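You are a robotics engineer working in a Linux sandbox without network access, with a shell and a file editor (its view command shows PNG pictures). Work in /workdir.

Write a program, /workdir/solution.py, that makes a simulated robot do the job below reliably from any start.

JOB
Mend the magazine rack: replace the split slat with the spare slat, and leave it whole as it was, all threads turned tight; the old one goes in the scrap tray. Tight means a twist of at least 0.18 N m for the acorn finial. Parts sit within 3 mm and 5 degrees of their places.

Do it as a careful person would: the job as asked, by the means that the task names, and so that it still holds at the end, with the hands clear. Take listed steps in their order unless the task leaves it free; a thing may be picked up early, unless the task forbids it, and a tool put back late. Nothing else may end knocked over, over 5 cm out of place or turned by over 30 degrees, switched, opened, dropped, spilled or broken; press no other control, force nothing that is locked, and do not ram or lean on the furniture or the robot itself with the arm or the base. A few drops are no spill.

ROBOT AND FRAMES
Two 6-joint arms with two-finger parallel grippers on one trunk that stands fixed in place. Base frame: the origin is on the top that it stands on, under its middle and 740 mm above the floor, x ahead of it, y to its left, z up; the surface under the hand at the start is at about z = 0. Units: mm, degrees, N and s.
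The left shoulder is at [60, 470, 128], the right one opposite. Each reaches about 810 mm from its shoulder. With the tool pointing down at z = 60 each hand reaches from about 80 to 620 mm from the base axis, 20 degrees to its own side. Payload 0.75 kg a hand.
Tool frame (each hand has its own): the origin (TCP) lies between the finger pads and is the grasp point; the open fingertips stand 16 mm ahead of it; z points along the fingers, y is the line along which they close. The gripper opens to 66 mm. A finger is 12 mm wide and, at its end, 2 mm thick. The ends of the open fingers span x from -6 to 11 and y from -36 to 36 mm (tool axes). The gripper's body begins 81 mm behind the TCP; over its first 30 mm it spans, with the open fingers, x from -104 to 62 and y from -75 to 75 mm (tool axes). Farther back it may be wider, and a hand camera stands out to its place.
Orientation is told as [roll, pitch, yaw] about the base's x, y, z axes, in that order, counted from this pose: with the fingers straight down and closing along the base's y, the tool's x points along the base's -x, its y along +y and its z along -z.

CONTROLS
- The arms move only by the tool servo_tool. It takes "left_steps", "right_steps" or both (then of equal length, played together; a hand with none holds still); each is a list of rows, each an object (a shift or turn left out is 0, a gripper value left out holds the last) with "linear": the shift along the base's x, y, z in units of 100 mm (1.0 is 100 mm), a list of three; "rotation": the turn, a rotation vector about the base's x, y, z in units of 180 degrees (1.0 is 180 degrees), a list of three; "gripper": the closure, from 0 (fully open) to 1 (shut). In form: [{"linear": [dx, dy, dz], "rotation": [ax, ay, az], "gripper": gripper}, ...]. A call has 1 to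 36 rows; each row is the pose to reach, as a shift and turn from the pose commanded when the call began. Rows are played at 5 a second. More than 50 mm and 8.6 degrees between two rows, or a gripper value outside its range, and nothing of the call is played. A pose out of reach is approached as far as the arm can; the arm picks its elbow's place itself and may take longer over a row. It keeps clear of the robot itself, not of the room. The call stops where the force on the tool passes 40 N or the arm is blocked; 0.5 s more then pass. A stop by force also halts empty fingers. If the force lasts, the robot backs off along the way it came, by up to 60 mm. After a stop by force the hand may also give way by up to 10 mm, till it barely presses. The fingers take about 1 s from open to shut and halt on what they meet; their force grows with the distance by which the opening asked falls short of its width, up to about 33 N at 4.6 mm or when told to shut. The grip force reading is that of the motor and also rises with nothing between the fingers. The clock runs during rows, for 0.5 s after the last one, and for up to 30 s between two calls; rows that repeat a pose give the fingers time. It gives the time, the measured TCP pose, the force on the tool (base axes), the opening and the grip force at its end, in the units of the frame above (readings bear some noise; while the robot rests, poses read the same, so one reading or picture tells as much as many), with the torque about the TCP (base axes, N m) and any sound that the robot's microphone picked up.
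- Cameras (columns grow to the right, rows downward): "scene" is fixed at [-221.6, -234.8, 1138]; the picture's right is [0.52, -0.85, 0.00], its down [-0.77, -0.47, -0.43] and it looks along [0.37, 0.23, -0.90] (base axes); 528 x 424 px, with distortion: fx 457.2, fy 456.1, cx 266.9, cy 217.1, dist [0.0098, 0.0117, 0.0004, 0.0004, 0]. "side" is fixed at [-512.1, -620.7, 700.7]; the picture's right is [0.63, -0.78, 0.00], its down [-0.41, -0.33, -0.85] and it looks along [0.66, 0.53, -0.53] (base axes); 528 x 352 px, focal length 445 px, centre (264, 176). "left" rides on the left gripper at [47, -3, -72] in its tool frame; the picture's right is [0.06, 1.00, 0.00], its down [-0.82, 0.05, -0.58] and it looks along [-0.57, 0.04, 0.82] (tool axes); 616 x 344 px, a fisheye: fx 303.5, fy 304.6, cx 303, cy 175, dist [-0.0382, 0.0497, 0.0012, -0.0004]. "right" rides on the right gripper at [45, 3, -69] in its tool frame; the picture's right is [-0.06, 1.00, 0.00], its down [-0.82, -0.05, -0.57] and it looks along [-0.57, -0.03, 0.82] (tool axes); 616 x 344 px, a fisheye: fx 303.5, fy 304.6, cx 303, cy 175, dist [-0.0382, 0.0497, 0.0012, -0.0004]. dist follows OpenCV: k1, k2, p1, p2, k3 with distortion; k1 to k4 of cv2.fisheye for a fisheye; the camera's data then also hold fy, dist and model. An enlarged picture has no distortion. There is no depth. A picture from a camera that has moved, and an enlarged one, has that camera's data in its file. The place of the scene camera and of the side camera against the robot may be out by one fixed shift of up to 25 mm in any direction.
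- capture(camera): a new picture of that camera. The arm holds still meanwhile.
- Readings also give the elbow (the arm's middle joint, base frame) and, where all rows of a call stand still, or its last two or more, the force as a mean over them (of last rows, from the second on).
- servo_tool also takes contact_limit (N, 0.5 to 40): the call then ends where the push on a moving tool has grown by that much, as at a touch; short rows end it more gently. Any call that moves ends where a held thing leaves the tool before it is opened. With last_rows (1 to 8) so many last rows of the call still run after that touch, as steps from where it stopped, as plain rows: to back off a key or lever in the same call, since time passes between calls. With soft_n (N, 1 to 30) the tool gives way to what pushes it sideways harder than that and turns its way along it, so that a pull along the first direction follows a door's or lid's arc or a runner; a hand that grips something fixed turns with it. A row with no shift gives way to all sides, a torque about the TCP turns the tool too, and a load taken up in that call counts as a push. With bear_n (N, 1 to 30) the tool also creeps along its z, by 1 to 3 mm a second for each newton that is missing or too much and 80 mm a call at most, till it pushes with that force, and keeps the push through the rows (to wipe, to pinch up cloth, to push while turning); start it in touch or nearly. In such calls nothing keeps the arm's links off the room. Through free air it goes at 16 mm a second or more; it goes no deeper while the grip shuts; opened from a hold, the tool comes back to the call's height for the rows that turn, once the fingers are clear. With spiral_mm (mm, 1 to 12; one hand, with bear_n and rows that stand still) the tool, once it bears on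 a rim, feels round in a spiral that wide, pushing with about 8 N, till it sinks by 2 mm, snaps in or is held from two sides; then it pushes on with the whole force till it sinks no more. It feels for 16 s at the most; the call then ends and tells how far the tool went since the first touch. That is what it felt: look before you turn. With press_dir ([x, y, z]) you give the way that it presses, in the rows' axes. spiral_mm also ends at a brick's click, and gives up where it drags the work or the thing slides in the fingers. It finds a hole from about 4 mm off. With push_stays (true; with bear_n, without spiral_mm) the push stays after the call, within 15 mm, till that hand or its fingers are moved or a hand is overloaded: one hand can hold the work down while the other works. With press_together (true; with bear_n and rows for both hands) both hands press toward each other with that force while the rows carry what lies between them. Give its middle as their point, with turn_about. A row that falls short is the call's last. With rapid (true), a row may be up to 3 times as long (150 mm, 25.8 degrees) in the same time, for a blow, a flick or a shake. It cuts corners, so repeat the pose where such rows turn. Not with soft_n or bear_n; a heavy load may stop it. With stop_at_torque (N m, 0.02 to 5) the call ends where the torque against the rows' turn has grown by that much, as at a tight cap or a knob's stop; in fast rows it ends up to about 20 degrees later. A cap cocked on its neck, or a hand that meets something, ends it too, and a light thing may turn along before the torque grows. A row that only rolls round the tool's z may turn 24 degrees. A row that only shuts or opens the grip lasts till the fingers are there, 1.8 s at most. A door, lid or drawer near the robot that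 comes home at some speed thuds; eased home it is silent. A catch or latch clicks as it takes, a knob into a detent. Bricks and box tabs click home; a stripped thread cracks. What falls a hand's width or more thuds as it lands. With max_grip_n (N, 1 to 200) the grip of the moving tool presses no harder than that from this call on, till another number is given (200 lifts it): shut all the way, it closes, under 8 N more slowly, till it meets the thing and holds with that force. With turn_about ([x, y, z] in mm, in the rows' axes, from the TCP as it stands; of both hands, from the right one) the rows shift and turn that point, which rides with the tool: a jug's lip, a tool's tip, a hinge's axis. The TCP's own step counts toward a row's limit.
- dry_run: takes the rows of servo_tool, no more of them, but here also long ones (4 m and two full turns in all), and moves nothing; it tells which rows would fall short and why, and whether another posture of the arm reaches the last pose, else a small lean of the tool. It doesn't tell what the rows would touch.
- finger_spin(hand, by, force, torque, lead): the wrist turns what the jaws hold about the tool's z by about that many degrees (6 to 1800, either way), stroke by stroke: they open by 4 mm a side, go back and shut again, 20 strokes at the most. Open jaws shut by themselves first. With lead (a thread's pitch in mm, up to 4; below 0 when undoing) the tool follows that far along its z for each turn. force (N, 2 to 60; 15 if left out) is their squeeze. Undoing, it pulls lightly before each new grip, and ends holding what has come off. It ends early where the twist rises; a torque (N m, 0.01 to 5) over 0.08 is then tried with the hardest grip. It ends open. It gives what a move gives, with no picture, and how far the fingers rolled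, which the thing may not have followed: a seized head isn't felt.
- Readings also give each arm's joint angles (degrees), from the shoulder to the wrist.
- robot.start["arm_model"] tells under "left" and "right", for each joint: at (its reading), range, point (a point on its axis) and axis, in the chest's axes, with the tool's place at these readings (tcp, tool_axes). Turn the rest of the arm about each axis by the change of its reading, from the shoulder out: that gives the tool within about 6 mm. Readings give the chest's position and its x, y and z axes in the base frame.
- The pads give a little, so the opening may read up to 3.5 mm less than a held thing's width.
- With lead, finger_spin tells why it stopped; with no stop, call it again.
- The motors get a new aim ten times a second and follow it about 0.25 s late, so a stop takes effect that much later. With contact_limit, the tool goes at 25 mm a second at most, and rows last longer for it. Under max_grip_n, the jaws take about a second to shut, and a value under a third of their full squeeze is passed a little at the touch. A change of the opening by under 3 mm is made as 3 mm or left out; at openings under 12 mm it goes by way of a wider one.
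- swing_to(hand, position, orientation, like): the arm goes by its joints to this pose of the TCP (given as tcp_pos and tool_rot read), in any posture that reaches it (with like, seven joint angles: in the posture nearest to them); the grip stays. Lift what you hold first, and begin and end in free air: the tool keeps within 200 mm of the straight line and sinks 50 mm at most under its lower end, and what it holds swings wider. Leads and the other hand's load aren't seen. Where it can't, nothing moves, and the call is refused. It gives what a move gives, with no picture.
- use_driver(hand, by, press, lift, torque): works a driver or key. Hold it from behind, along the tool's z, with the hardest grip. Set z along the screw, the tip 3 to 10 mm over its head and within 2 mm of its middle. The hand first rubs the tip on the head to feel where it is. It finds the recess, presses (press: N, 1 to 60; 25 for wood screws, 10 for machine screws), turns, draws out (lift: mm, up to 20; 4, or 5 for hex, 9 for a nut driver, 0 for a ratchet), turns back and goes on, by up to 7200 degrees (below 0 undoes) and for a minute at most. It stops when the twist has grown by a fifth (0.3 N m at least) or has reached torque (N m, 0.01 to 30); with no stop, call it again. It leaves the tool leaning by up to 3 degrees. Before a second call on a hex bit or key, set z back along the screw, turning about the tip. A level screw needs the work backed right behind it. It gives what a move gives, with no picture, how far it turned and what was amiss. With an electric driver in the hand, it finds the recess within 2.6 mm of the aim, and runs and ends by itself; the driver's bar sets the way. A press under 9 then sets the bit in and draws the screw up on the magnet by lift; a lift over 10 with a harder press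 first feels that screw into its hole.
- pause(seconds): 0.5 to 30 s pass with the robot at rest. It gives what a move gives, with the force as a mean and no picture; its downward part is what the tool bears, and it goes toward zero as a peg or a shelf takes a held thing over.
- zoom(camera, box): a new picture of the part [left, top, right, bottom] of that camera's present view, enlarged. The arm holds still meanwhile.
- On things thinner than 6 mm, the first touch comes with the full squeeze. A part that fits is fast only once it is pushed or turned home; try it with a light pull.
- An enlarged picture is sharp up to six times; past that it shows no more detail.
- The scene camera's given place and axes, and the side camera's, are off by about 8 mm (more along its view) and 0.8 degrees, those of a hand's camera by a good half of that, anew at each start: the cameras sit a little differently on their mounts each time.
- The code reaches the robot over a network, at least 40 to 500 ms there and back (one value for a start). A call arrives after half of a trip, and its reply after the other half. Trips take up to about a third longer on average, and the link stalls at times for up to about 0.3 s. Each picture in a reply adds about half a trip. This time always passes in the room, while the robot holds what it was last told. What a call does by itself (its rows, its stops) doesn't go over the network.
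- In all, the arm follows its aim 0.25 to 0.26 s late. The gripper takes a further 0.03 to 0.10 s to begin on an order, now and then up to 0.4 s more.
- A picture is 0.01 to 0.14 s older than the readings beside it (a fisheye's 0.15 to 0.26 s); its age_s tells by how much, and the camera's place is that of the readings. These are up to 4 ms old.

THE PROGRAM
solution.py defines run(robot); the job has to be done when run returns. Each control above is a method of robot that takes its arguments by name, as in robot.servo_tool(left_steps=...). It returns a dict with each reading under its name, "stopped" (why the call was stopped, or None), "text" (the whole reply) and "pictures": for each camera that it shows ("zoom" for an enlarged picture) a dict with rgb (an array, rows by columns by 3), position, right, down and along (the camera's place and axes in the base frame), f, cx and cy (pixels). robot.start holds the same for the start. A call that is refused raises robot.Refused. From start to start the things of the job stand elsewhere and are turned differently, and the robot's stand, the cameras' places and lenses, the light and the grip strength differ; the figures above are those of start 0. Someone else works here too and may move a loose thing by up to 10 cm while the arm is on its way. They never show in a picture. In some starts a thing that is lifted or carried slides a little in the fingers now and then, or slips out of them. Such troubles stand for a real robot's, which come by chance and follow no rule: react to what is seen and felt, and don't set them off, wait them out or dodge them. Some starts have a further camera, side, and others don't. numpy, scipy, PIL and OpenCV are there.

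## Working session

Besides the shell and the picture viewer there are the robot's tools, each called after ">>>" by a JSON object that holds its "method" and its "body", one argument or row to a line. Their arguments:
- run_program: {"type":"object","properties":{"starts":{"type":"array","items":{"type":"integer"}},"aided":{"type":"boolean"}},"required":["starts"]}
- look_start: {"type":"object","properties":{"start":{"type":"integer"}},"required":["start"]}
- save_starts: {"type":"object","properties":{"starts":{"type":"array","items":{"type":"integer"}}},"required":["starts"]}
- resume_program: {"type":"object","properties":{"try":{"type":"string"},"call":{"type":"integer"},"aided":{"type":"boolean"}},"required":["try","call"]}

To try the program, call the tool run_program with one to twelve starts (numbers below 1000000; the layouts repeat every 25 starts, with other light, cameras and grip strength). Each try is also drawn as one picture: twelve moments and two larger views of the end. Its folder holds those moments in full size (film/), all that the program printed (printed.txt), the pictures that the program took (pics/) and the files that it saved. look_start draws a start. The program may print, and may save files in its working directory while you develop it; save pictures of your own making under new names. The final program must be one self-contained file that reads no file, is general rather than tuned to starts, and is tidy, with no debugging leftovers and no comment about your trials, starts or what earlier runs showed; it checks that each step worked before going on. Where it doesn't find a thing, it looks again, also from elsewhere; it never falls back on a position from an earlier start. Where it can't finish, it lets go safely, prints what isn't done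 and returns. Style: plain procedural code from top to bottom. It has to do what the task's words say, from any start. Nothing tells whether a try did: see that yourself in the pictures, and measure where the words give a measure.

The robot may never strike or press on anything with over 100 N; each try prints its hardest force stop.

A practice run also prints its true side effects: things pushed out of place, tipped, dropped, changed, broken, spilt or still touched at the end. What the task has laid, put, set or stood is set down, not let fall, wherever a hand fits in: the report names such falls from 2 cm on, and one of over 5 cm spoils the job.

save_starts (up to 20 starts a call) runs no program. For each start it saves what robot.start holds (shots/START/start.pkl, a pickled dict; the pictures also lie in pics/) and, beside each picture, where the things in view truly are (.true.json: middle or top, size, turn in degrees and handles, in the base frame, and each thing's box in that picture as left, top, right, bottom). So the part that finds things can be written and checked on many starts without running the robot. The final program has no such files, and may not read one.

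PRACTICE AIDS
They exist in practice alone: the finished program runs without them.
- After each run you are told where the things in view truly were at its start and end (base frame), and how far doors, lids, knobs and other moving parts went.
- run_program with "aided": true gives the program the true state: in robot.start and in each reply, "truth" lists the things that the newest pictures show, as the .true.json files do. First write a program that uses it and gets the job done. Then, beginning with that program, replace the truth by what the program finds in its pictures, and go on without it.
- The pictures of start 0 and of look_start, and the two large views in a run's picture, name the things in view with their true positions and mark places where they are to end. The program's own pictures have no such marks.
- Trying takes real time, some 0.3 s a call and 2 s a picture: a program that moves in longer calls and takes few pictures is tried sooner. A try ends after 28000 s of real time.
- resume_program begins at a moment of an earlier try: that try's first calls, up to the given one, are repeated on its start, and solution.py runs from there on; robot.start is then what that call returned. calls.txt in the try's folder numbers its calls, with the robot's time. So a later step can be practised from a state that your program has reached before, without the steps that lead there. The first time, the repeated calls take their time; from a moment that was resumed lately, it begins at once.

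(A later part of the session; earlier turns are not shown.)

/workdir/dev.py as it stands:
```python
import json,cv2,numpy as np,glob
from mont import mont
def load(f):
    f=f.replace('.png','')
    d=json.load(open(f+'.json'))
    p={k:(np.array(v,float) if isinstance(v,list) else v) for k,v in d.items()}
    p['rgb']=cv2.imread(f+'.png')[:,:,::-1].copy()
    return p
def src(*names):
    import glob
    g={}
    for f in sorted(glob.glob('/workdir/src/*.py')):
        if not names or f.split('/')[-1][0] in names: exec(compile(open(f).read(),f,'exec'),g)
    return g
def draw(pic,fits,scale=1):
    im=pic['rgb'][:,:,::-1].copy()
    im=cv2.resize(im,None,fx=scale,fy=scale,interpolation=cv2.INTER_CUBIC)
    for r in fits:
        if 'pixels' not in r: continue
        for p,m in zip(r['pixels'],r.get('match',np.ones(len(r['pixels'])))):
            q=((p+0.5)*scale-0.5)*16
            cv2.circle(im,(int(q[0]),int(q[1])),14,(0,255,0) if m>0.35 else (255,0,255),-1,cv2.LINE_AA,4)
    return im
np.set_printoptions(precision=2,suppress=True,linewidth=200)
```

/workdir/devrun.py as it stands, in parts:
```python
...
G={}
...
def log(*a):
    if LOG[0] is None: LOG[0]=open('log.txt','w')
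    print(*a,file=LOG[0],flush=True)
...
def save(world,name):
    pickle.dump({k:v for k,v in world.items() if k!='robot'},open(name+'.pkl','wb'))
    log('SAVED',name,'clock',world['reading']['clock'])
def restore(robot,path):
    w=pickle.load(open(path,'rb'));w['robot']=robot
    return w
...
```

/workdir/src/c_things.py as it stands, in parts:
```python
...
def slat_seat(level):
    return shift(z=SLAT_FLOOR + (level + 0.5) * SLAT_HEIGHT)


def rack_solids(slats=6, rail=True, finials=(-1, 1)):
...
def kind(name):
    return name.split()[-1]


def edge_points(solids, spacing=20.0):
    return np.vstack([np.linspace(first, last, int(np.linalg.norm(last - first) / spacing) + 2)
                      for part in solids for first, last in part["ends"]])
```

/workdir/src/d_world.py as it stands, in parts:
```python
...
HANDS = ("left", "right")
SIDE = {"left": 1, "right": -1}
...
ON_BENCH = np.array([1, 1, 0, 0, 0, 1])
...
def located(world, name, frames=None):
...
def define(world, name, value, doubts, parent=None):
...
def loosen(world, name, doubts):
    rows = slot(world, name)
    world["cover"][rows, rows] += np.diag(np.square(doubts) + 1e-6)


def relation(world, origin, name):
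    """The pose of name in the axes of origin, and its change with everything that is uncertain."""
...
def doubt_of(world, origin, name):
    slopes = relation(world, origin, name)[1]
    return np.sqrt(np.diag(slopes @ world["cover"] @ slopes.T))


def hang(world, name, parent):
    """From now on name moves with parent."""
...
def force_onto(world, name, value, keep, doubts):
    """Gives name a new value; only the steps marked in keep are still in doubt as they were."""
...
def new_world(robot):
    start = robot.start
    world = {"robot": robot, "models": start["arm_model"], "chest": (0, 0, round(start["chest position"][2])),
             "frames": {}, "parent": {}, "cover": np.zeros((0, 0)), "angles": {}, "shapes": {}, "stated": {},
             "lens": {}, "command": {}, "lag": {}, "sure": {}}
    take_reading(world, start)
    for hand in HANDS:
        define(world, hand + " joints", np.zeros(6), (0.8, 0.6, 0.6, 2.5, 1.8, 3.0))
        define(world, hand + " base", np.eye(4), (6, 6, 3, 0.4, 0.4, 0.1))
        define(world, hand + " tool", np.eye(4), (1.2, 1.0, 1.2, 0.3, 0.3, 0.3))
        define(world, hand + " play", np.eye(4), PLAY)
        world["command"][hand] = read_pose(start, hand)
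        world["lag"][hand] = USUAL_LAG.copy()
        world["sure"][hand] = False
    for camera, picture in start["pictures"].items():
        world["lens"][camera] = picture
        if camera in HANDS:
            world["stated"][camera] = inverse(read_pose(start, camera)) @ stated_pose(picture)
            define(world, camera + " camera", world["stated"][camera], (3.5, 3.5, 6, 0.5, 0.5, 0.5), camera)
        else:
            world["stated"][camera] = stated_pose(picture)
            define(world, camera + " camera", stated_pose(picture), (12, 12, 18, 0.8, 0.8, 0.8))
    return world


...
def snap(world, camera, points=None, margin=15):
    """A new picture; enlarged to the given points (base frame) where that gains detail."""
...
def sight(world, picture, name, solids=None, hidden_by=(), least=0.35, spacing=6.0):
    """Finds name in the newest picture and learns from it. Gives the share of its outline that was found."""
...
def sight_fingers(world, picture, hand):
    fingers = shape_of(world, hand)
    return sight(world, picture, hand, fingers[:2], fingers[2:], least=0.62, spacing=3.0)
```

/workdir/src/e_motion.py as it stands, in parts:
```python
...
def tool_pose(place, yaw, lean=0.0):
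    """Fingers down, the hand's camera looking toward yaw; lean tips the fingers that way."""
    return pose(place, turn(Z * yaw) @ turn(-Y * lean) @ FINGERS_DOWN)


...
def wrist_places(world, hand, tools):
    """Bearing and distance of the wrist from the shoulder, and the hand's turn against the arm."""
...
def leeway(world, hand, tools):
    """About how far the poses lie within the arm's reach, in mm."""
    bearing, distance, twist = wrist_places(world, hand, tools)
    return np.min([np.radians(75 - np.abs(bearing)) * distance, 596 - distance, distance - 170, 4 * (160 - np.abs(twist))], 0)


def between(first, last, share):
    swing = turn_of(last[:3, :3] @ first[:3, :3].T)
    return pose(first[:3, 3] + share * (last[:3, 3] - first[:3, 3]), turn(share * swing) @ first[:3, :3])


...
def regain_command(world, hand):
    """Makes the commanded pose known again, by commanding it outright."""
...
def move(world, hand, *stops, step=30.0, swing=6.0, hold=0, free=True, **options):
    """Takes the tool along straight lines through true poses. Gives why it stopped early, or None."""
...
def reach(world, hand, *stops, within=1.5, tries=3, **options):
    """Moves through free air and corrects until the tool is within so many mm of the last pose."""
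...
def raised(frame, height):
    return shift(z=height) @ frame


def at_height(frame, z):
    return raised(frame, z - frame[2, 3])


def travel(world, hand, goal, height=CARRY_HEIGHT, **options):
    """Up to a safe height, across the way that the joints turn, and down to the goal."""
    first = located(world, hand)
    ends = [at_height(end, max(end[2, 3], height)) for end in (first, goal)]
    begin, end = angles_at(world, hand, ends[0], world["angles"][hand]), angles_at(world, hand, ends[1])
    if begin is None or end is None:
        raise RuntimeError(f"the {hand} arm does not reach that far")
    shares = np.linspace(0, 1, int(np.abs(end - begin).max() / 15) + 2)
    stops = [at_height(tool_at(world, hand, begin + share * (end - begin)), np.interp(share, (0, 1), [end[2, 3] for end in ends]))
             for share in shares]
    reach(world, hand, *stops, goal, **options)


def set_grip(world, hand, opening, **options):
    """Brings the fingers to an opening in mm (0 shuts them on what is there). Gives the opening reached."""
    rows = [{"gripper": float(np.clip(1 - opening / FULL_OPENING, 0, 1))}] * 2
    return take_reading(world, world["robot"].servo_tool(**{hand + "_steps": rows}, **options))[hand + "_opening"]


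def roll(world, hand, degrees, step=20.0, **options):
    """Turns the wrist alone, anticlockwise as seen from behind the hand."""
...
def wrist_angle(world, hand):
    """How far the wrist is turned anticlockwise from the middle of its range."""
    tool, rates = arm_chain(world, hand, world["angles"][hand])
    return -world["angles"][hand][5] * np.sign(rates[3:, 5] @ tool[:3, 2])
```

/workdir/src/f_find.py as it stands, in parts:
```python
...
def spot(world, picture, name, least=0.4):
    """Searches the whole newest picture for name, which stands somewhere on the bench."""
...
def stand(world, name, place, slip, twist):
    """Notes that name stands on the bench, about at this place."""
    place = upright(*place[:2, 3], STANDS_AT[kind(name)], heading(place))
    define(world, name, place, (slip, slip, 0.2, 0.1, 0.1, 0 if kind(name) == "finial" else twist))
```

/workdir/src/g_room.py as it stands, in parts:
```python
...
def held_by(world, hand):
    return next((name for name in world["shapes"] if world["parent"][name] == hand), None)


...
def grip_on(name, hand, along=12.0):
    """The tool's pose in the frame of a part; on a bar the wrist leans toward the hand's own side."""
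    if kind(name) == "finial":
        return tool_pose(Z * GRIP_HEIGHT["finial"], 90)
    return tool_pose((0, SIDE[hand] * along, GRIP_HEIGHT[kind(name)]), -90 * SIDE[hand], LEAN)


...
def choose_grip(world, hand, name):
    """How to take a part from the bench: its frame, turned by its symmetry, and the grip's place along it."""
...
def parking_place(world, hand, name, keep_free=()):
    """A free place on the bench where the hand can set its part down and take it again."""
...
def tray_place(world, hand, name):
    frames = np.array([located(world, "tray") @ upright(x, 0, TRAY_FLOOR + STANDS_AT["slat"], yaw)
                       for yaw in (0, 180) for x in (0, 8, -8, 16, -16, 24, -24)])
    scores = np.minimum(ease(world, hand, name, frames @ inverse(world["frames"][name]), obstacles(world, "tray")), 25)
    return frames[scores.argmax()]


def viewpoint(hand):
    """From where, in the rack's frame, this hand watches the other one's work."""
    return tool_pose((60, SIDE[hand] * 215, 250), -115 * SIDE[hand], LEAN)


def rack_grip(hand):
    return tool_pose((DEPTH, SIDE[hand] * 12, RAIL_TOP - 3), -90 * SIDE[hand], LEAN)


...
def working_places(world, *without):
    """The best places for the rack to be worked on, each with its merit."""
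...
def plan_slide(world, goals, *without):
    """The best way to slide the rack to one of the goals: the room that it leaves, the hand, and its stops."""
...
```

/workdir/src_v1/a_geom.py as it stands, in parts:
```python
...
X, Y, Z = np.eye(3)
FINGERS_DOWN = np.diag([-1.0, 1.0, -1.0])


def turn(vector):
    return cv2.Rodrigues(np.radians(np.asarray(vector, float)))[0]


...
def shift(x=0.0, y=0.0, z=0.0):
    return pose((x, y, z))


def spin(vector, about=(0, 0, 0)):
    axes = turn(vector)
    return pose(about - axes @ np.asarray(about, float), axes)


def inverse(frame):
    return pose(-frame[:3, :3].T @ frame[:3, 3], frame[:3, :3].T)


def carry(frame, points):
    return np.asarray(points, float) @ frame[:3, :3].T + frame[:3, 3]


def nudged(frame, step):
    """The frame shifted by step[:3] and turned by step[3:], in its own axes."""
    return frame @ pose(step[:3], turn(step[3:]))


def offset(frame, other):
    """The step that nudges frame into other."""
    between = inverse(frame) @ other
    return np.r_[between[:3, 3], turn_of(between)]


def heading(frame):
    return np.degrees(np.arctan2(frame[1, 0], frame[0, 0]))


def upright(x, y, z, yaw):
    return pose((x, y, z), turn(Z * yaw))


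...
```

```bash
cd /workdir && cat > src/h_skills.py <<'E'


# ---------------------------------------------------------------- looking with the hands

def outline_points(world, name):
    return carry(located(world, name), edge_points([BULK[kind(name)]], 60))


def look(world, camera, *names, points=None, least=0.33):
    """Takes a picture and fits the named things to it. Tells whether the first of them is there."""
    picture = snap(world, camera, points)
    return [sight(world, picture, name, least=least) for name in names][0] > 0


def lookout(hand, place, yaw, height=CARRY_HEIGHT + 30):
    """A pose from which the hand's camera looks toward yaw, at a place on the bench."""
    return tool_pose((*(np.asarray(place)[:2] - 0.3 * height * (turn(Z * yaw) @ X)[:2]), height), yaw, 0)


def rest(world, hand):
    travel(world, hand, tool_pose((250, SIDE[hand] * 400, 340), -40 * SIDE[hand]), within=15)


def find(world, name):
    """Searches for name with the fixed cameras, then with the free hands from several places."""
    for camera in world["lens"]:
        if camera not in HANDS and spot(world, snap(world, camera), name):
            yield True
    for place, yaw in (((150, 300), 200), ((330, 300), 150), ((380, 300), 30), ((400, 50), 60), ((100, 100), 120)):
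        for hand in HANDS[::-1]:
            view = lookout(hand, np.multiply(place, (1, -SIDE[hand] * -1)), -SIDE[hand] * yaw)
            if held_by(world, hand) is None and leeway(world, hand, view) > 5:
                travel(world, hand, view, within=15)
                if spot(world, snap(world, hand), name):
                    yield True


def jostled(world, amount=1.0):
    loosen(world, "rack", ON_BENCH * amount * (1.5, 1.5, 0, 0, 0, 0.5))


def rebuild(world, **changes):
    world["built"].update(changes)
    world["shapes"]["rack"] = rack_solids(**world["built"])


def see_rack(world, *hands):
    """Looks at the rack, which may have been nudged."""
    for amount in (0, 4, 12):
        jostled(world, amount)
        if any([look(world, hand, "rack") for hand in hands]):
            return
    raise RuntimeError("the rack is not where it was")


def calibrate(world, hand):
    """Learns the errors of an arm and its camera from views of its own fingers and of the rack."""
    side, seen = SIDE[hand], 0
    regain_command(world, hand)
    sight_fingers(world, snap(world, hand), hand)
    for (x, y, z), yaw, lean in (((170, 300, 340), 110, 15), ((210, 200, 330), 130, 5), ((110, 170, 320), 90, 15),
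                                 ((130, 260, 330), 80, 0)):
        travel(world, hand, located(world, "rack") @ tool_pose((x, side * y, z), -side * yaw, lean), within=10)
        picture = snap(world, hand)
        sight_fingers(world, picture, hand)
        seen += sight(world, picture, "rack") > 0
    if seen < 2:
        raise RuntimeError(f"the {hand} camera does not make out the rack")


# ---------------------------------------------------------------- taking and letting go

def centre_in_fingers(world, name, doubts=(0.2, 0.5, 0.5, 0.3, 0.4, 0.2)):
    """The shut fingers hold the part squarely between them."""
    frame = world["frames"][name]
    frame = spin(np.degrees(np.cross(frame[:3, 0], Y * np.sign(frame[1, 0])))) @ frame
    frame[1, 3] = 0
    force_onto(world, name, frame, np.array([0, 1, 1, 1, 0, 0]), doubts)


def holds(world, hand, name):
    return abs(world["reading"][hand + "_opening"] - WIDTH[kind(name)]) < 2.5


def close_on(world, hand, name):
    set_grip(world, hand, 0)
    if holds(world, hand, name):
        hang(world, name, hand)
        centre_in_fingers(world, name)
    return holds(world, hand, name)


def let_go(world, hand, name):
    """Opens the fingers and draws them up, clear of the part."""
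    set_grip(world, hand, WIDTH[kind(name)] + GRIP_SPARE)
    reach(world, hand, raised(located(world, hand), 55), step=15, within=6)


def tool_for(world, name, frame):
    """The pose of the holding hand that brings its part to frame."""
    return frame @ inverse(world["frames"][name])


def take_from_bench(world, hand, name):
    """Grips a part that stands on the bench and lifts it. Gives how far along it the grip lies."""
    set_grip(world, hand, WIDTH[kind(name)] + GRIP_SPARE)
    frame, along = choose_grip(world, hand, name)
    stand(world, name, frame, 6, 3)
    grip = grip_on(name, hand, along)
    travel(world, hand, raised(frame @ grip, 90), within=5)
    for height in (35, 0):
        if not look(world, hand, name):
            raise LookupError(name)
        reach(world, hand, raised(located(world, name) @ grip, height), step=12, within=2)
    if not close_on(world, hand, name):
        raise LookupError(name)
    reach(world, hand, raised(located(world, hand), 40), step=8, within=6)
    loosen(world, name, (0, 1, 1, 2, 0, 0))
    look(world, hand, name, least=0.25)
    return along


def set_down(world, hand, name, frame):
    """Carries the part to frame, lowers it until it rests, and lets go."""
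    travel(world, hand, tool_for(world, name, raised(frame, 70)), within=5)
    loosen(world, name, (0, 1, 1, 2, 0, 0))
    look(world, hand, name, least=0.25)
    reach(world, hand, tool_for(world, name, raised(frame, 14)), step=12, within=3)
    move(world, hand, tool_for(world, name, raised(frame, -3)), step=3, free=False)
    place = located(world, name)
    let_go(world, hand, name)
    define(world, name, upright(*place[:2, 3], frame[2, 3], heading(place)), (2, 3, 0.3, 0.1, 0.1, 0 if kind(name) == "finial" else 1))
    return look(world, hand, name)


def park(world, hand, name, keep_free=()):
    if not set_down(world, hand, name, parking_place(world, hand, name, keep_free)):
        raise LookupError(name)


# ---------------------------------------------------------------- sliding the rack

def slide_rack(world, hand, stops):
    """Holds the rack by its fixed rail and slides it over the bench through the stops."""
    grip = rack_grip(hand)
    set_grip(world, hand, FULL_OPENING)
    travel(world, hand, raised(located(world, "rack") @ grip, 45), within=3)
    see_rack(world, hand)
    reach(world, hand, located(world, "rack") @ grip, step=12, within=2)
    set_grip(world, hand, 0)
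    if not holds(world, hand, "rail"):
        raise RuntimeError("the rack could not be gripped")
    grip = relation(world, "rack", hand)[0]
    for stop in stops:
        aim = stop
        for _ in range(3):
            stopped = move(world, hand, aim @ grip, step=10, swing=2, free=False, hold=1)
            rack = located(world, hand) @ inverse(grip)
            stand(world, "rack", upright(*carry(rack, (DEPTH, 0, RAIL_TOP))[:2], 0, heading(rack)) @ shift(-DEPTH), 3, 2)
            see_rack(world, hand)
            miss = offset(located(world, "rack"), stop)
            log('slide miss', miss)
            if stopped or np.linalg.norm(miss[[0, 1, 5]] * (1, 1, 2)) < 4:
                break
            aim = nudged(aim, 0.8 * miss * ON_BENCH)
    move(world, hand, located(world, hand), free=False)
    let_go(world, hand, "rail")
    jostled(world)
    see_rack(world, hand)


# ---------------------------------------------------------------- taking parts off the rack

def mounted(world, name, seat, doubts):
    define(world, name, seat, doubts, "rack")
    world["shapes"][name] = SHAPES[kind(name)]


def take_bar(world, hand, name, seat, rim, **left_over):
    """Draws the rail or the uppermost slat straight up and out of the rack."""
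    grip = seat @ grip_on(name, hand)
    set_grip(world, hand, WIDTH[kind(name)] + GRIP_SPARE)
    travel(world, hand, located(world, "rack") @ raised(grip, 40), within=3)
    see_rack(world, hand)
    reach(world, hand, located(world, "rack") @ grip, step=12, within=1.5)
    see_rack(world, hand)
    mounted(world, name, seat, (0.5, 0.8, 0.3, 0.1, 0.4, 0.2))
    if not close_on(world, hand, name):
        raise RuntimeError(f"the {name} could not be gripped")
    rebuild(world, **left_over)
    stopped = move(world, hand, raised(located(world, hand), rim + 25 - seat[2, 3]), step=6, free=False)
    if stopped:
        raise RuntimeError(f"the {name} does not come out: {stopped}")
    jostled(world)
    see_rack(world, hand)


def watch(world, hand, name, near):
    """Sees, from the holding hand and from the other one, how the part stands to the rack."""
    for camera in HANDS:
        look(world, camera, "rack", name, least=0.25)
        if camera != hand or kind(name) != "finial":
            look(world, camera, "rack", name, points=carry(located(world, "rack"), near), least=0.25)


def misfit(world, name, seat):
    """How far the ends of the held part lie from where they are in its seat, in the rack's axes."""
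    ends = np.array([-Y, Y]) * (0 if kind(name) == "finial" else SLAT_END)
    return carry(relation(world, "rack", name)[0], ends) - carry(seat, ends)


def enter(world, hand, name, seat, rim, depth):
    """Brings the part over its seat and feeds it in, past the height rim where it would catch."""
    other = HANDS[hand == "left"]
    rise = rim + STANDS_AT[kind(name)] - seat[2, 3]
    y = seat[1, 3] if kind(name) == "finial" else SIDE[other] * 125
    near = [(x, y + dy, rim + dz) for x in (-20, 20) for dy in (-30, 30) for dz in (-15, 40)]

    def aim(height):
        return tool_for(world, name, located(world, "rack") @ raised(seat, rise + height))

    travel(world, other, located(world, "rack") @ viewpoint(other), within=8)
    travel(world, hand, aim(25), within=3)
    for attempt in range(6):
        loosen(world, name, (0.1, 1.5, 1.5, 2, 0.3, 0.2))
        jostled(world, 0.5)
        watch(world, hand, name, near)
        for _ in range(4):
            reach(world, hand, aim(6), step=8, within=0.7, tries=4)
            watch(world, hand, name, near)
            miss = misfit(world, name, seat)
            log('HOVER', miss.ravel() - [0, 0, rise] * 2, doubt_of(world, 'rack', name))
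            if np.abs(miss[:, :2]).max() < 1.0:
                break
        move(world, hand, raised(located(world, hand), rise - miss[:, 2].mean() - depth), step=2, free=False)
        loosen(world, name, (0.2, 1, 3, 2.5, 0.5, 0.3))
        jostled(world)
        watch(world, hand, name, near)
        miss = misfit(world, name, seat)
        log('DOWN', miss.ravel() - [0, 0, rise] * 2)
        if miss[:, 2].max() < rise - 2.8:
            return
        reach(world, hand, raised(located(world, hand), 18), step=5, within=4)
    raise RuntimeError(f"the {name} does not go into its place")


def fit_bar(world, hand, name, seat, rim, **built):
    """Feeds a slat into its grooves, or the rail onto its studs, and lowers it home."""
    enter(world, hand, name, seat, rim, 12)
    for _ in range(3):
        tool = tool_for(world, name, located(world, "rack") @ raised(seat, -2.5))
        move(world, hand, tool, step=4, free=False)
        loosen(world, name, (0.2, 1, 2, 1.5, 0.5, 0.3))
        jostled(world)
        for camera in HANDS:
            look(world, camera, "rack", name, least=0.25)
        miss = misfit(world, name, seat)
        log('HOME', miss.ravel())
        if miss[:, 2].mean() < 2:
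            break
    else:
        raise RuntimeError(f"the {name} does not go home")
    let_go(world, hand, name)
    del world["shapes"][name]
    rebuild(world, **built)
    jostled(world)
    see_rack(world, hand)


# ---------------------------------------------------------------- the finials

def finial_seat(hand):
    return shift(0, SIDE[hand] * POST_Y, RAIL_TOP)


def finial_gap(world, hand, name):
    """How high the finial stands over the rail."""
    for camera in HANDS:
        pass
    jostled(world, 0.5)
    loosen(world, name, (0, 0, 2, 0, 0, 0))
    look(world, hand, "rack", name, least=0.25)
    return world["frames"][name][2, 3] - RAIL_TOP


def over_finial(world, hand, name, height=0.0):
    """The pose that grips the finial where it stands on its stud, with the wrist turned as it is."""
    place = carry(located(world, name), Z * (GRIP_HEIGHT["finial"] + height))
    return tool_pose(place, heading(located(world, hand) @ FINGERS_DOWN_4))


def unscrew(world, hand, name):
    finials = tuple(side for side in world["built"]["finials"] if side != SIDE[hand])
    set_grip(world, hand, 46)
    travel(world, hand, located(world, "rack") @ finial_seat(hand) @ tool_pose(Z * 70, -90 * SIDE[hand]), within=3)
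    see_rack(world, hand)
    rebuild(world, finials=finials)
    mounted(world, name, finial_seat(hand), (0.2, 0.2, 0.3, 0.1, 0.1, 0))
    for stroke in range(16):
        if stroke % 2 == 0:
            roll(world, hand, -wrist_angle(world, hand))
            gap = finial_gap(world, hand, name)
            log('GAP', stroke, gap)
            reach(world, hand, over_finial(world, hand, name), step=10, within=1.5)
            if stroke >= 8 and gap > 5:
                break
        roll(world, hand, -150 - wrist_angle(world, hand))
        set_grip(world, hand, 0)
        roll(world, hand, 300)
        set_grip(world, hand, 46)
    else:
        raise RuntimeError(f"the {name} does not come undone")
    face_fingers(world, hand, name)
    if not close_on(world, hand, name):
        raise RuntimeError(f"the {name} could not be gripped")
    reach(world, hand, raised(located(world, hand), 30), step=4, within=5)
    jostled(world)
    see_rack(world, hand)


def face_fingers(world, hand, name):
    """A finial is round, so its frame may be turned to suit the hand."""
    yaw = heading(inverse(located(world, name)) @ located(world, hand) @ inverse(grip_on(name, hand)))
    world["frames"][name] = world["frames"][name] @ spin(Z * yaw)


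def screw_on(world, hand, name):
    seat = finial_seat(hand) @ spin(-Z * 90)
    enter(world, hand, name, seat, STUD_TOP, 7)
E
cat > src/i_job.py <<'E'


# ---------------------------------------------------------------- the job

def survey(world):
    for name in ("rack", "tray", "leaflet", "spare slat"):
        if not any(find(world, name)):
            raise RuntimeError(f"the {name} was not found")
    for hand in HANDS:
        calibrate(world, hand)
    world["home"] = located(world, "rack")


def bring_rack_into_reach(world):
    _, hand, stops, _ = plan_slide(world, working_places(world))
    log('PLAN', hand, stops)
    rest(world, HANDS[hand == "left"])
    slide_rack(world, hand, stops)


def remove_finial(world, hand):
    rest(world, HANDS[hand == "left"])
    unscrew(world, hand, hand + " finial")
    park(world, hand, hand + " finial")


def remove_rail(world):
    rest(world, "right")
    take_bar(world, "left", "top rail", shift(z=POST_TOP + 8), STUD_TOP, rail=False)
    park(world, "left", "top rail")


def remove_slat(world, level):
    take_bar(world, "left", f"level {level} slat", slat_seat(level), STUD_TOP, slats=level)
    park(world, "left", f"level {level} slat")


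def scrap_slat(world, level):
    take_bar(world, "left", "split slat", slat_seat(level), STUD_TOP, slats=level)
    set_down(world, "left", "split slat", tray_place(world, "left", "split slat"))


def fit_slat(world, hand, name, level):
    along = take_from_bench(world, hand, name)
    if abs(along) > 25:
        park(world, hand, name)
        take_from_bench(world, hand, name)
    fit_bar(world, hand, name, slat_seat(level), POST_TOP, slats=level + 1)


def fit_rail(world):
    take_from_bench(world, "left", "top rail")
    fit_bar(world, "left", "top rail", shift(z=POST_TOP + 8), STUD_TOP, rail=True)


def fit_finial(world, hand):
    take_from_bench(world, hand, hand + " finial")
    screw_on(world, hand, hand + " finial")


def mend(world):
    survey(world)
    bring_rack_into_reach(world)
    for hand in HANDS[::-1]:
        remove_finial(world, hand)
    remove_rail(world)
    for level in (5, 4, 3):
        remove_slat(world, level)
    scrap_slat(world, 2)
    fit_slat(world, "right", "spare slat", 2)
    for level in (3, 4, 5):
        fit_slat(world, "left", f"level {level} slat", level)
    fit_rail(world)
    for hand in HANDS:
        fit_finial(world, hand)
E
python3 - <<'E'
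s=open('/workdir/src/a_geom.py').read()
s=s.replace("FINGERS_DOWN = np.diag([-1.0, 1.0, -1.0])\n","FINGERS_DOWN = np.diag([-1.0, 1.0, -1.0])\nFINGERS_DOWN_4 = np.diag([-1.0, 1.0, -1.0, 1])\n")
open('/workdir/src/a_geom.py','w').write(s)
s=open('/workdir/src/d_world.py').read()
s=s.replace('''"lens": {}, "command": {}''','''"built": {"slats": 6, "rail": True, "finials": (-1, 1)}, "lens": {}, "command": {}''')
open('/workdir/src/d_world.py','w').write(s)
E
cat >> devrun.py <<'E'

import traceback,types,json,os
CALLS=[0]
def proxy(robot,hook=None):
    P=types.SimpleNamespace(start=robot.start,Refused=robot.Refused)
    def wrap(n):
        f=getattr(robot,n)
        def g(**k):
            CALLS[0]+=1
            r=f(**k)
            LAST[0]=r
            if r.get('sound') or 'heard' in r.get('text','') or 'microphone' in r.get('text',''): log('SOUND',r.get('sound'),[l for l in r['text'].split('\n') if 'heard' in l or 'sound' in l or 'microphone' in l])
            return r
        return g
    for n in ('servo_tool','capture','zoom','swing_to','dry_run','finger_spin','pause'): setattr(P,n,wrap(n))
    return P
LAST=[None]
STEPS=['survey','bring_rack_into_reach','remove_finial','remove_rail','remove_slat','scrap_slat','fit_slat','fit_rail','fit_finial','put_rack_back']
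def drive(robot,resume=None,until=99,after=None):
    """resume: path of a stepNN.pkl"""
    P=proxy(robot); k=[0]; first=0
    if resume:
        w=restore(P,resume); first=w['_step']; CALLS[0]=w['_call']
    else: w=G['new_world'](P)
    def wrap(n,f):
        def g(world,*a):
            k[0]+=1
            if k[0]<=first: return
            if k[0]>until: raise StopIteration
            log('=== STEP',k[0],n,a,'call',CALLS[0],'clock',world['reading']['clock'])
            r=f(world,*a)
            world['_step']=k[0];world['_call']=CALLS[0]
            save(world,'step%02d'%k[0]); log('   at call',CALLS[0])
            return r
        return g
    for n in STEPS:
        if n in G: G[n]=wrap(n,G[n])
    try: G['mend'](w); print('DONE clock',w['reading']['clock'])
    except StopIteration: print('until',k[0]-1,'call',CALLS[0])
    except Exception as e:
        log(traceback.format_exc()); print('FAILED step',k[0],'call',CALLS[0],repr(e)[:300]); w['_call']=CALLS[0]; w['_step']=k[0]; save(w,'fail')
        return w
    if after: after(w)
    return w
E
cat > solution.py <<'E'
import sys; sys.path.insert(0,'/workdir')
import devrun
def run(robot):
    devrun.drive(robot)
E
python3 -c "import devrun"
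```

```text
(no output)
```

>>> {"method": "run_program", "body": {
  "starts": [0,13],
  "aided": true
}}

```text
start 0: the program ran to its end; ended at 65 s after 45 calls; force stops 0; side effects: wr frame was pushed out of place; picture: runs/017_start0/film.png
truly, at the start (base frame, mm): ash slat middle [78.0, -50.0, 56.0], turned -90.0 degrees; ash slat middle [78.0, -50.0, 81.0], turned -90.0 degrees; spare slat middle [106.0, -298.0, 12.0], turned -3.0 degrees; ash slat middle [78.0, -50.0, 131.0], turned -90.0 degrees; ash slat middle [78.0, -50.0, 156.0], turned -90.0 degrees; ash slat middle [78.0, -50.0, 181.0], turned -90.0 degrees; top rail middle [78.0, -50.0, 204.0], turned -90.0 degrees; acorn finial middle [78.0, 86.0, 231.0], turned -90.0 degrees; acorn finial middle [78.0, -186.0, 231.0], turned -90.0 degrees; split slat middle [78.0, -50.0, 106.0], turned -90.0 degrees; scrap top [130.0, 260.0, 4.0], turned -90.0 degrees; leaflet middle [432.0, -390.0, 133.0], turned -105.0 degrees; magazine rack middle [141.0, -50.0, 125.0], turned -90.0 degrees; carpenter pencil middle [539.0, 457.0, 4.0], turned -84.0 degrees; scrap tray middle [130.0, 260.0, 18.0], turned -90.0 degrees
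truly, at the end (base frame, mm): ash slat middle [191.0, -9.0, 56.0], turned -90.0 degrees; ash slat middle [191.0, -9.0, 81.0], turned -90.0 degrees; spare slat middle [106.0, -298.0, 12.0], turned -3.0 degrees; ash slat middle [191.0, -9.0, 131.0], turned -90.0 degrees; ash slat middle [191.0, -9.0, 156.0], turned -90.0 degrees; ash slat middle [191.0, -9.0, 181.0], turned -90.0 degrees; top rail middle [191.0, -9.0, 204.0], turned -90.0 degrees; acorn finial middle [192.0, 127.0, 231.0], turned -90.0 degrees; acorn finial middle [191.0, -145.0, 231.0], turned -90.0 degrees; split slat middle [191.0, -9.0, 106.0], turned -90.0 degrees; scrap top [130.0, 260.0, 4.0], turned -90.0 degrees; magazine rack middle [254.0, -9.0, 125.0], turned -90.0 degrees; leaflet middle [432.0, -390.0, 133.0], turned -105.0 degrees; scrap tray middle [130.0, 260.0, 18.0], turned -90.0 degrees
FAILED step 3 call 45 RuntimeError('the left arm does not reach that far')

start 13: the program ran to its end; ended at 12 s after 9 calls; force stops 0; side effects: none; picture: runs/017_start13/film.png
truly, at the start (base frame, mm): ash slat middle [128.0, -100.0, 56.0], turned -90.0 degrees; ash slat middle [128.0, -100.0, 81.0], turned -90.0 degrees; spare slat middle [126.0, -319.0, 12.0], turned 175.0 degrees; ash slat middle [128.0, -100.0, 131.0], turned -90.0 degrees; ash slat middle [128.0, -100.0, 156.0], turned -90.0 degrees; ash slat middle [128.0, -100.0, 181.0], turned -90.0 degrees; top rail middle [128.0, -100.0, 204.0], turned -90.0 degrees; acorn finial middle [128.0, 36.0, 231.0], turned -90.0 degrees; acorn finial middle [128.0, -236.0, 231.0], turned -90.0 degrees; split slat middle [128.0, -100.0, 106.0], turned -90.0 degrees; scrap top [180.0, 210.0, 4.0], turned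 -90.0 degrees; magazine rack middle [191.0, -100.0, 125.0], turned -90.0 degrees; leaflet middle [523.0, -506.0, 133.0], turned -93.0 degrees
truly, at the end (base frame, mm): ash slat middle [128.0, -100.0, 56.0], turned -90.0 degrees; ash slat middle [128.0, -100.0, 81.0], turned -90.0 degrees; spare slat middle [126.0, -319.0, 12.0], turned 175.0 degrees; ash slat middle [128.0, -100.0, 131.0], turned -90.0 degrees; ash slat middle [128.0, -100.0, 156.0], turned -90.0 degrees; ash slat middle [128.0, -100.0, 181.0], turned -90.0 degrees; top rail middle [128.0, -100.0, 204.0], turned -90.0 degrees; acorn finial middle [128.0, 36.0, 231.0], turned -90.0 degrees; acorn finial middle [128.0, -236.0, 231.0], turned -90.0 degrees; split slat middle [128.0, -100.0, 106.0], turned -90.0 degrees; scrap top [180.0, 210.0, 4.0], turned -90.0 degrees; scrap tray middle [180.0, 210.0, 18.0], turned -90.0 degrees; magazine rack middle [191.0, -100.0, 125.0], turned -90.0 degrees; leaflet middle [523.0, -506.0, 133.0], turned -93.0 degrees
FAILED step 1 call 9 RuntimeError('the left arm does not reach that far')
```

```bash
cd /workdir && python3 - <<'E'
s=open('src/e_motion.py').read()
s=s.replace('''def between(first''','''def within_reach(world, hand, tool):
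    """The nearest pose at the same height that the arm reaches well."""
    for _ in range(100):
        bearing, distance, _ = wrist_places(world, hand, tool)
        if abs(bearing) < 75 and distance < 597:
            break
        tool = shift(*(2 * X if abs(bearing) >= 75 else -2 * turn(Z * bearing) @ X)) @ tool
    return tool


def between(first''')
s=s.replace("ends = [at_height(end, max(end[2, 3], height)) for end in (first, goal)]","ends = [within_reach(world, hand, at_height(end, max(end[2, 3], height))) for end in (first, goal)]")
open('src/e_motion.py','w').write(s)
s=open('src/h_skills.py').read()
s=s.replace('''        travel(world, hand, located(world, "rack") @ tool_pose((x, side * y, z), -side * yaw, lean), within=10)
''','''        view = located(world, "rack") @ tool_pose((x, side * y, z), -side * yaw, lean)
        travel(world, hand, within_reach(world, hand, view), within=10)
''')
open('src/h_skills.py','w').write(s)
E
cut -c1-210 runs/017_start0/log.txt | head -80
```

```text
=== STEP 1 survey () call 0 clock 0.0
   place rack [ 88. -48.] -3.0000000000000004 0.72299194
  see 001 scene camera f457 rack share 0.65 n 297 step [  7.46  -2.88 -10.11   0.22  -0.15   2.1 ] sur 1.2 sd [0.9  0.94 2.37 0.31 0.18 0.21] 
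   place tray [272. 256.] -90.0 0.6030325
  see 002 scene camera f457 tray share 0.36 n 80 step [ 3.66  1.97 -0.61 -0.   -0.05 -1.09] sur 0.5 sd [1.54 1.63 2.88 0.24 0.32 0.66] REJECTED
   place tray [152. 252.] -90.0 0.59969115
  see 003 scene camera f457 tray share 0.39 n 89 step [-2.49 -5.09 -0.25 -0.02 -0.02 -0.91] sur 0.5 sd [1.31 1.69 2.69 0.24 0.31 0.51] REJECTED
   place tray [204. 256.] -90.0 0.47145352
  see 004 scene camera f457 tray share 0.30 n 68 step [ 2.32 -0.58 -0.59 -0.02 -0.05 -0.98] sur 0.4 sd [1.29 5.22 2.81 0.24 0.32 0.66] REJECTED
   place tray [112. 256.] 88.0 0.39090893
  see 005 scene camera f457 tray share 0.39 n 89 step [ -0.27 -34.51   0.08  -0.1    0.     0.86] sur 2.0 sd [1.34 1.66 2.68 0.24 0.31 0.51] REJECTED
   place tray [ 36. 188.] -22.0 0.44354567
  see 006 side camera f445 tray share 0.13 n 21 step [  5.9    1.74 -14.55  -0.33   0.05  -2.81] sur 1.3 sd [ 3.41 13.44  8.6   0.49  0.73  0.86] REJECTED
   place tray [ 56. 332.] -4.0 0.4253314
  see 007 side camera f445 tray share 0.22 n 40 step [ 3.91  9.91  4.13  0.13 -0.28  1.93] sur 0.9 sd [ 6.05 11.58  9.13  0.49  0.67  1.11] REJECTED
   place tray [148. 268.] 88.0 0.4138688
  see 008 side camera f445 tray share 0.44 n 58 step [ -8.85 -13.16  -6.73  -0.22   0.27   1.46] sur 1.0 sd [10.85  5.7   8.07  0.64  0.52  1.21] 
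   place leaflet [ 344. -372.] -16.0 0.3500372
  see 009 scene camera f457 leaflet share 0.69 n 67 step [ 0.56 -2.25  0.24 -0.03 -0.02 -0.19] sur 0.2 sd [1.81 1.41 2.91 0.31 0.24 0.4 ] 
   place spare slat [ 116. -304.] 84.0 0.8782527
  see 010 scene camera f457 spare slat share 0.55 n 51 step [-0.12  3.1   0.09  0.01  0.02  1.72] sur 0.7 sd [0.55 3.39 2.52 0.24 0.31 0.37] 
  see 011 left camera f303 left share 0.67 n 127 step [-2.51  1.4   1.47  0.11  0.15 -0.55] sur 1.3 sd [0.12 0.12 0.34 0.22 0.3  0.2 ] 
mv 10 l [267.1 242.1 340.1] err [ 0.3  0.4 -0.3] [-0.  0.  0.] dq [-0.1 -0.   0.1  0.  -0.  -0.1] F [0.1, 0.8, 2.3] o 66.1  
  see 012 left camera f303 left share 0.74 n 139 step [-0.01  0.04 -0.12 -0.04  0.07 -0.  ] sur 0.4 sd [0.09 0.09 0.23 0.17 0.23 0.16] 
  see 013 left camera f303 rack share 0.50 n 206 step [-5.32 -0.44 -2.15  0.21 -0.35  2.38] sur 2.0 sd [0.5  0.83 0.73 0.16 0.16 0.11] 
mv 13 l [292.4 145.5 330. ] err [ 0.5 -0.5 -4.4] [ 0.7  0.1 -0. ] dq [ 0.2  0.3  0.4 -0.4 -0.1 -0. ] F [-6.4, 8.4, -8.9] o 66.1  
  see 014 left camera f303 left share 0.79 n 150 step [-0.04  0.03 -0.   -0.04  0.01 -0.01] sur 0.3 sd [0.08 0.08 0.21 0.14 0.18 0.14] 
  see 015 left camera f303 rack share 0.55 n 234 step [-0.18  0.11 -1.28  0.09 -0.13  0.11] sur 1.2 sd [0.42 0.53 0.53 0.12 0.11 0.09] 
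mv 16 l [192.8 117.3 320. ] err [-0.8  1.2  2.7] [-0.3 -0.1  0.2] dq [ 0.1 -0.3 -0.1 -0.   0.1  0.2] F [4.9, -10.6, 7.7] o 66.1  
  see 016 left camera f303 left share 0.66 n 124 step [ 0.02 -0.03 -0.05  0.    0.02 -0.02] sur 0.3 sd [0.09 0.08 0.2  0.13 0.17 0.13] 
  see 017 left camera f303 rack share 0.50 n 235 step [ 1.66 -0.4  -1.06  0.16 -0.24  0.07] sur 1.1 sd [0.4  0.43 0.35 0.1  0.12 0.07] 
mv 19 l [212.3 206.6 330.1] err [-2.4  2.3  2.6] [-0.4 -0.4  0. ] dq [ 0.3 -0.8  0.4 -0.1 -0.1  0.3] F [3.3, -9.0, 6.6] o 66.1  
  see 018 left camera f303 left share 0.65 n 122 step [ 0.01 -0.01  0.02  0.    0.03  0.03] sur 0.3 sd [0.09 0.08 0.2  0.12 0.15 0.11] 
  see 019 left camera f303 rack share 0.57 n 177 step [ 0.23 -0.21  0.14 -0.03 -0.03 -0.  ] sur 0.3 sd [0.4  0.46 0.48 0.1  0.12 0.08] 
  see 020 right camera f303 right share 0.83 n 169 step [-9.31 -1.35 11.74 -0.31  0.46 -0.4 ] sur 2.9 sd [0.11 0.1  0.27 0.19 0.24 0.19] 
mv 27 r [ 249.2 -353.7  340. ] err [-3.7 -0.9  4.4] [ 0.3 -1.1 -0.1] dq [ 0.1 -1.1 -0.1 -0.1 -0.   0.2] F [6.2, 1.9, 6.0] o 66.1  
  see 021 right camera f303 right share 0.73 n 135 step [-0.08 -0.06  0.02 -0.04  0.01 -0.01] sur 0.4 sd [0.1  0.09 0.25 0.15 0.19 0.16] 
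  see 022 right camera f303 rack share 0.50 n 223 step [ 37.29  -4.42 -28.14  -3.73  -1.62  -5.2 ] sur 2.8 sd [0.51 0.83 0.62 0.16 0.16 0.12] 
mv 30 r [ 286.8 -250.5  330.1] err [ 2.  -0.3 -2.7] [-0.5  0.  -0.5] dq [-0.1  0.3  0.2 -0.3 -0.2  0.3] F [-5.1, -5.3, -6.6] o 66.1  
  see 023 right camera f303 right share 0.81 n 148 step [-0.08 -0.07  0.06 -0.02 -0.01 -0.01] sur 0.5 sd [0.09 0.08 0.23 0.13 0.17 0.14] 
  see 024 right camera f303 rack share 0.58 n 231 step [-1.34  6.1   0.13  0.39 -0.41  0.04] sur 2.9 sd [0.45 0.59 0.53 0.12 0.12 0.09] 
mv 33 r [ 185.6 -219.9  320. ] err [-2.  -3.1  4.7] [ 0.9 -0.5 -0.1] dq [ 0.  -1.1  0.1 -0.  -0.   0.2] F [3.4, 5.1, 5.0] o 66.1  
  see 025 right camera f303 right share 0.80 n 147 step [-0.03 -0.04  0.01 -0.03  0.04 -0.02] sur 0.4 sd [0.09 0.08 0.22 0.12 0.15 0.13] 
  see 026 right camera f303 rack share 0.55 n 251 step [-0.68 -0.67 -0.77 -0.18  0.14  0.01] sur 1.0 sd [0.41 0.45 0.34 0.09 0.13 0.07] 
mv 36 r [ 205.2 -310.1  330. ] err [-4.1 -4.1  3.3] [ 0.5 -0.6  0.1] dq [ 0.3 -1.3  0.3 -0.2  0.2  0.1] F [0.0, 1.8, -5.1] o 66.1  
  see 027 right camera f303 right share 0.77 n 141 step [ 0.03  0.01 -0.07 -0.   -0.01 -0.01] sur 0.3 sd [0.09 0.08 0.21 0.11 0.14 0.12] 
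  see 028 right camera f303 rack share 0.56 n 161 step [ 1.19  0.52 -0.06  0.06 -0.15  0.03] sur 1.0 sd [0.44 0.48 0.5  0.1  0.13 0.08] 
SAVED step01 clock 36.0
   at call 25
=== STEP 2 bring_rack_into_reach () call 25 clock 36.0
PLAN left [array([[  1.  ,   0.  ,  -0.  , 135.56],
       [ -0.  ,   1.  ,  -0.  , -28.79],
       [  0.  ,   0.  ,   1.  ,  -0.  ],
       [  0.  ,   0.  ,   0.  ,   1.  ]]), array([[  1.,   0.,   0., 194.],
       [  0.,   1.,   0.,  -8.],
       [  0.,   0.,   1.,   0.],
       [  0.,   0.,   0.,   1.]])]
mv 40 r [ 250. -400.  340.] err [-4.7 -2.   3.2] [ 0.3 -0.6 -0.1] dq [-0.1 -1.1  0.1  0.1  0.3  0. ] F [-4.6, -0.6, -7.8] o 66.1  
mv 45 l [201.1 -38.1 254. ] err [ 0.2  0.4 -2.4] [ 0.3 -0.1  0. ] dq [ 0.  -0.   0.5 -0.1 -0.2 -0. ] F [5.6, -19.6, 8.1] o 66.1  
  see 029 left camera f303 rack share 0.55 n 145 step [ 0.35  0.24 -0.37  0.05 -0.02  0.01] sur 0.5 sd [0.34 0.42 0.2  0.12 0.1  0.08] 
mv 47 l [201.1 -38.  209. ] err [-0.9 -0.6 -0.8] [ 0.1  0.1 -0. ] dq [ 0.1  0.2 -0.2  0.   0.1  0.1] F [4.2, -16.0, 4.8] o 66.1  
mv 51 l [259.2 -17.3 208.7] err [-21.9  -7.5  -0.3] [ 0.1  0.7 -2.4] dq [ 2.3  0.1 -0.2  0.6  0.4  0. ] F [-9.1, 9.1, -0.4] o 31.8  
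  see 030 left camera f303 rack share 0.47 n 85 step [-0.87 -0.59 -0.81 -0.16  0.07  0.29] sur 1.5 sd [0.31 0.88 0.21 0.16 0.09 0.09] 
slide miss [22.52  3.29  0.08  0.04 -0.03  2.09]
mv 54 l [276.8 -11.1 208.7] err [-12.8  -4.7   0.5] [-0.1  0.6 -1.3] dq [ 1.3 -0.  -0.1  0.6  0.3  0.1] F [-9.6, 12.4, 0.7] o 31.8  
  see 031 left camera f303 rack share 0.46 n 83 step [-0.92 -0.22 -0.05 -0.13  0.09  0.25] sur 0.9 sd [0.3  0.84 0.21 0.15 0.09 0.09] 
slide miss [-4.49 -0.46  0.01  0.04 -0.04 -0.66]
mv 55 l [273.4 -12.7 208.7] err [-9.1 -3.4  0.6] [ 0.   0.5 -0.7] dq [ 0.9  0.1 -0.2  0.4  0.3  0.3] F [3.8, -13.4, 6.9] o 31.8  
  see 032 left camera f303 rack share 0.47 n 86 step [-0.66  0.3  -0.14 -0.09  0.03  0.24] sur 0.7 sd [0.29 0.84 0.2  0.15 0.09 0.09] 
slide miss [-4.76 -0.45  0.03  0.03 -0.02 -0.67]
mv 58 l [317.6   3.8 208.7] err [-16.1  -7.7   0.5] [-0.4  0.9 -1.3] dq [ 1.6 -0.1  0.2  0.9  0.   0.4] F [-10.8, 9.9, -0.3] o 31.8  
  see 033 left camera f303 rack share 0.48 n 86 step [-0.7  -0.33 -0.08 -0.07  0.02  0.47] sur 0.6 sd [0.29 0.85 0.2  0.15 0.09 0.09] 
slide miss [16.75  5.22  0.02  0.02 -0.01  0.87]
mv 60 l [330.9   9.4 208.7] err [-15.   -7.7   0.4] [-0.1  0.5 -1.4] dq [ 1.7 -0.   0.   0.4  0.2  0.3] F [-11.3, 10.4, -0.4] o 31.8  
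  see 034 left camera f303 rack share 0.46 n 84 step [-0.62  0.09 -0.13 -0.06  0.03  0.35] sur 0.6 sd [0.3  0.81 0.21 0.14 0.09 0.09] 
slide miss [ 2.31  0.36  0.03  0.02 -0.02  0.37]
mv 61 l [316.    1.6 209.2] err [ 0.  -0.1 -0.1] [ 0.1 -0.1 -0.1] dq [ 0.1  0.1 -0.1 -0.1  0.1 -0. ] F [-4.2, 5.1, 3.4] o 31.8  
mv 65 l [316.    1.5 263.9] err [ 0.5 -0.1 -5.4] [0.9 0.4 0.3] dq [ 0.   0.7 -0.4 -0.2  0.6  0.4] F [-10.3, 17.1, -9.9] o 54.9  
  see 035 left camera f303 rack share 0.52 n 131 step [-0.05  0.49  0.2   0.09 -0.05  0.08] sur 0.9 sd [0.36 0.51 0.22 0.15 0.1  0.11] 
SAVED step02 clock 64.9
```

>>> {"method": "run_program", "body": {
  "starts": [0,13],
  "aided": true
}}

```text
start 0: the program ran to its end; ended at 946 s after 604 calls; force stops 0; side effects: wr frame was pushed out of place; wr finial0 is still touched; wr finial1 is still touched; picture: runs/018_start0/film.png
truly, at the start (base frame, mm): ash slat middle [78.0, -50.0, 56.0], turned -90.0 degrees; ash slat middle [78.0, -50.0, 81.0], turned -90.0 degrees; spare slat middle [106.0, -298.0, 12.0], turned -3.0 degrees; ash slat middle [78.0, -50.0, 131.0], turned -90.0 degrees; ash slat middle [78.0, -50.0, 156.0], turned -90.0 degrees; ash slat middle [78.0, -50.0, 181.0], turned -90.0 degrees; top rail middle [78.0, -50.0, 204.0], turned -90.0 degrees; acorn finial middle [78.0, 86.0, 231.0], turned -90.0 degrees; acorn finial middle [78.0, -186.0, 231.0], turned -90.0 degrees; split slat middle [78.0, -50.0, 106.0], turned -90.0 degrees; scrap top [130.0, 260.0, 4.0], turned -90.0 degrees; leaflet middle [432.0, -390.0, 133.0], turned -105.0 degrees; magazine rack middle [141.0, -50.0, 125.0], turned -90.0 degrees; carpenter pencil middle [539.0, 457.0, 4.0], turned -84.0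 degrees; scrap tray middle [130.0, 260.0, 18.0], turned -90.0 degrees
truly, at the end (base frame, mm): ash slat middle [191.0, -5.0, 56.0], turned -88.0 degrees; ash slat middle [191.0, -5.0, 81.0], turned -88.0 degrees; spare slat middle [192.0, -5.0, 106.0], turned -88.0 degrees; ash slat middle [192.0, -5.0, 131.0], turned -88.0 degrees; ash slat middle [191.0, -5.0, 156.0], turned -88.0 degrees; ash slat middle [191.0, -5.0, 181.0], turned -88.0 degrees; top rail middle [191.0, -5.0, 204.0], turned -88.0 degrees; acorn finial middle [248.0, 205.0, 247.0], turned 97.0 degrees; acorn finial middle [195.0, -141.0, 237.0], turned 8.0 degrees; split slat middle [151.0, 263.0, 16.0], turned 180.0 degrees; scrap top [130.0, 260.0, 4.0], turned -90.0 degrees; magazine rack middle [254.0, -3.0, 125.0], turned -88.0 degrees; scrap tray middle [130.0, 260.0, 18.0], turned -90.0 degrees; leaflet middle [432.0, -390.0, 133.0], turned -105.0 degrees
DONE clock 944.8

start 13: the program ran to its end; ended at 1090 s after 648 calls; force stops 0; side effects: wr frame was pushed out of place; wr finial0 is still touched; wr finial1 is still touched; picture: runs/018_start13/film.png
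truly, at the start (base frame, mm): ash slat middle [128.0, -100.0, 56.0], turned -90.0 degrees; ash slat middle [128.0, -100.0, 81.0], turned -90.0 degrees; spare slat middle [126.0, -319.0, 12.0], turned 175.0 degrees; ash slat middle [128.0, -100.0, 131.0], turned -90.0 degrees; ash slat middle [128.0, -100.0, 156.0], turned -90.0 degrees; ash slat middle [128.0, -100.0, 181.0], turned -90.0 degrees; top rail middle [128.0, -100.0, 204.0], turned -90.0 degrees; acorn finial middle [128.0, 36.0, 231.0], turned -90.0 degrees; acorn finial middle [128.0, -236.0, 231.0], turned -90.0 degrees; split slat middle [128.0, -100.0, 106.0], turned -90.0 degrees; scrap top [180.0, 210.0, 4.0], turned -90.0 degrees; magazine rack middle [191.0, -100.0, 125.0], turned -90.0 degrees; leaflet middle [523.0, -506.0, 133.0], turned -93.0 degrees
truly, at the end (base frame, mm): ash slat middle [197.0, -16.0, 56.0], turned -89.0 degrees; ash slat middle [197.0, -16.0, 81.0], turned -89.0 degrees; spare slat middle [197.0, -16.0, 106.0], turned 91.0 degrees; ash slat middle [197.0, -17.0, 131.0], turned -89.0 degrees; ash slat middle [197.0, -16.0, 156.0], turned 91.0 degrees; ash slat middle [197.0, -17.0, 181.0], turned -89.0 degrees; top rail middle [197.0, -16.0, 204.0], turned -89.0 degrees; acorn finial middle [256.0, 192.0, 248.0], turned -170.0 degrees; acorn finial middle [200.0, -152.0, 237.0], turned -21.0 degrees; split slat middle [186.0, 233.0, 16.0], turned 180.0 degrees; scrap top [180.0, 210.0, 4.0], turned -90.0 degrees; magazine rack middle [260.0, -15.0, 125.0], turned -89.0 degrees; scrap tray middle [180.0, 210.0, 18.0], turned -90.0 degrees
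DONE clock 1087.9
```

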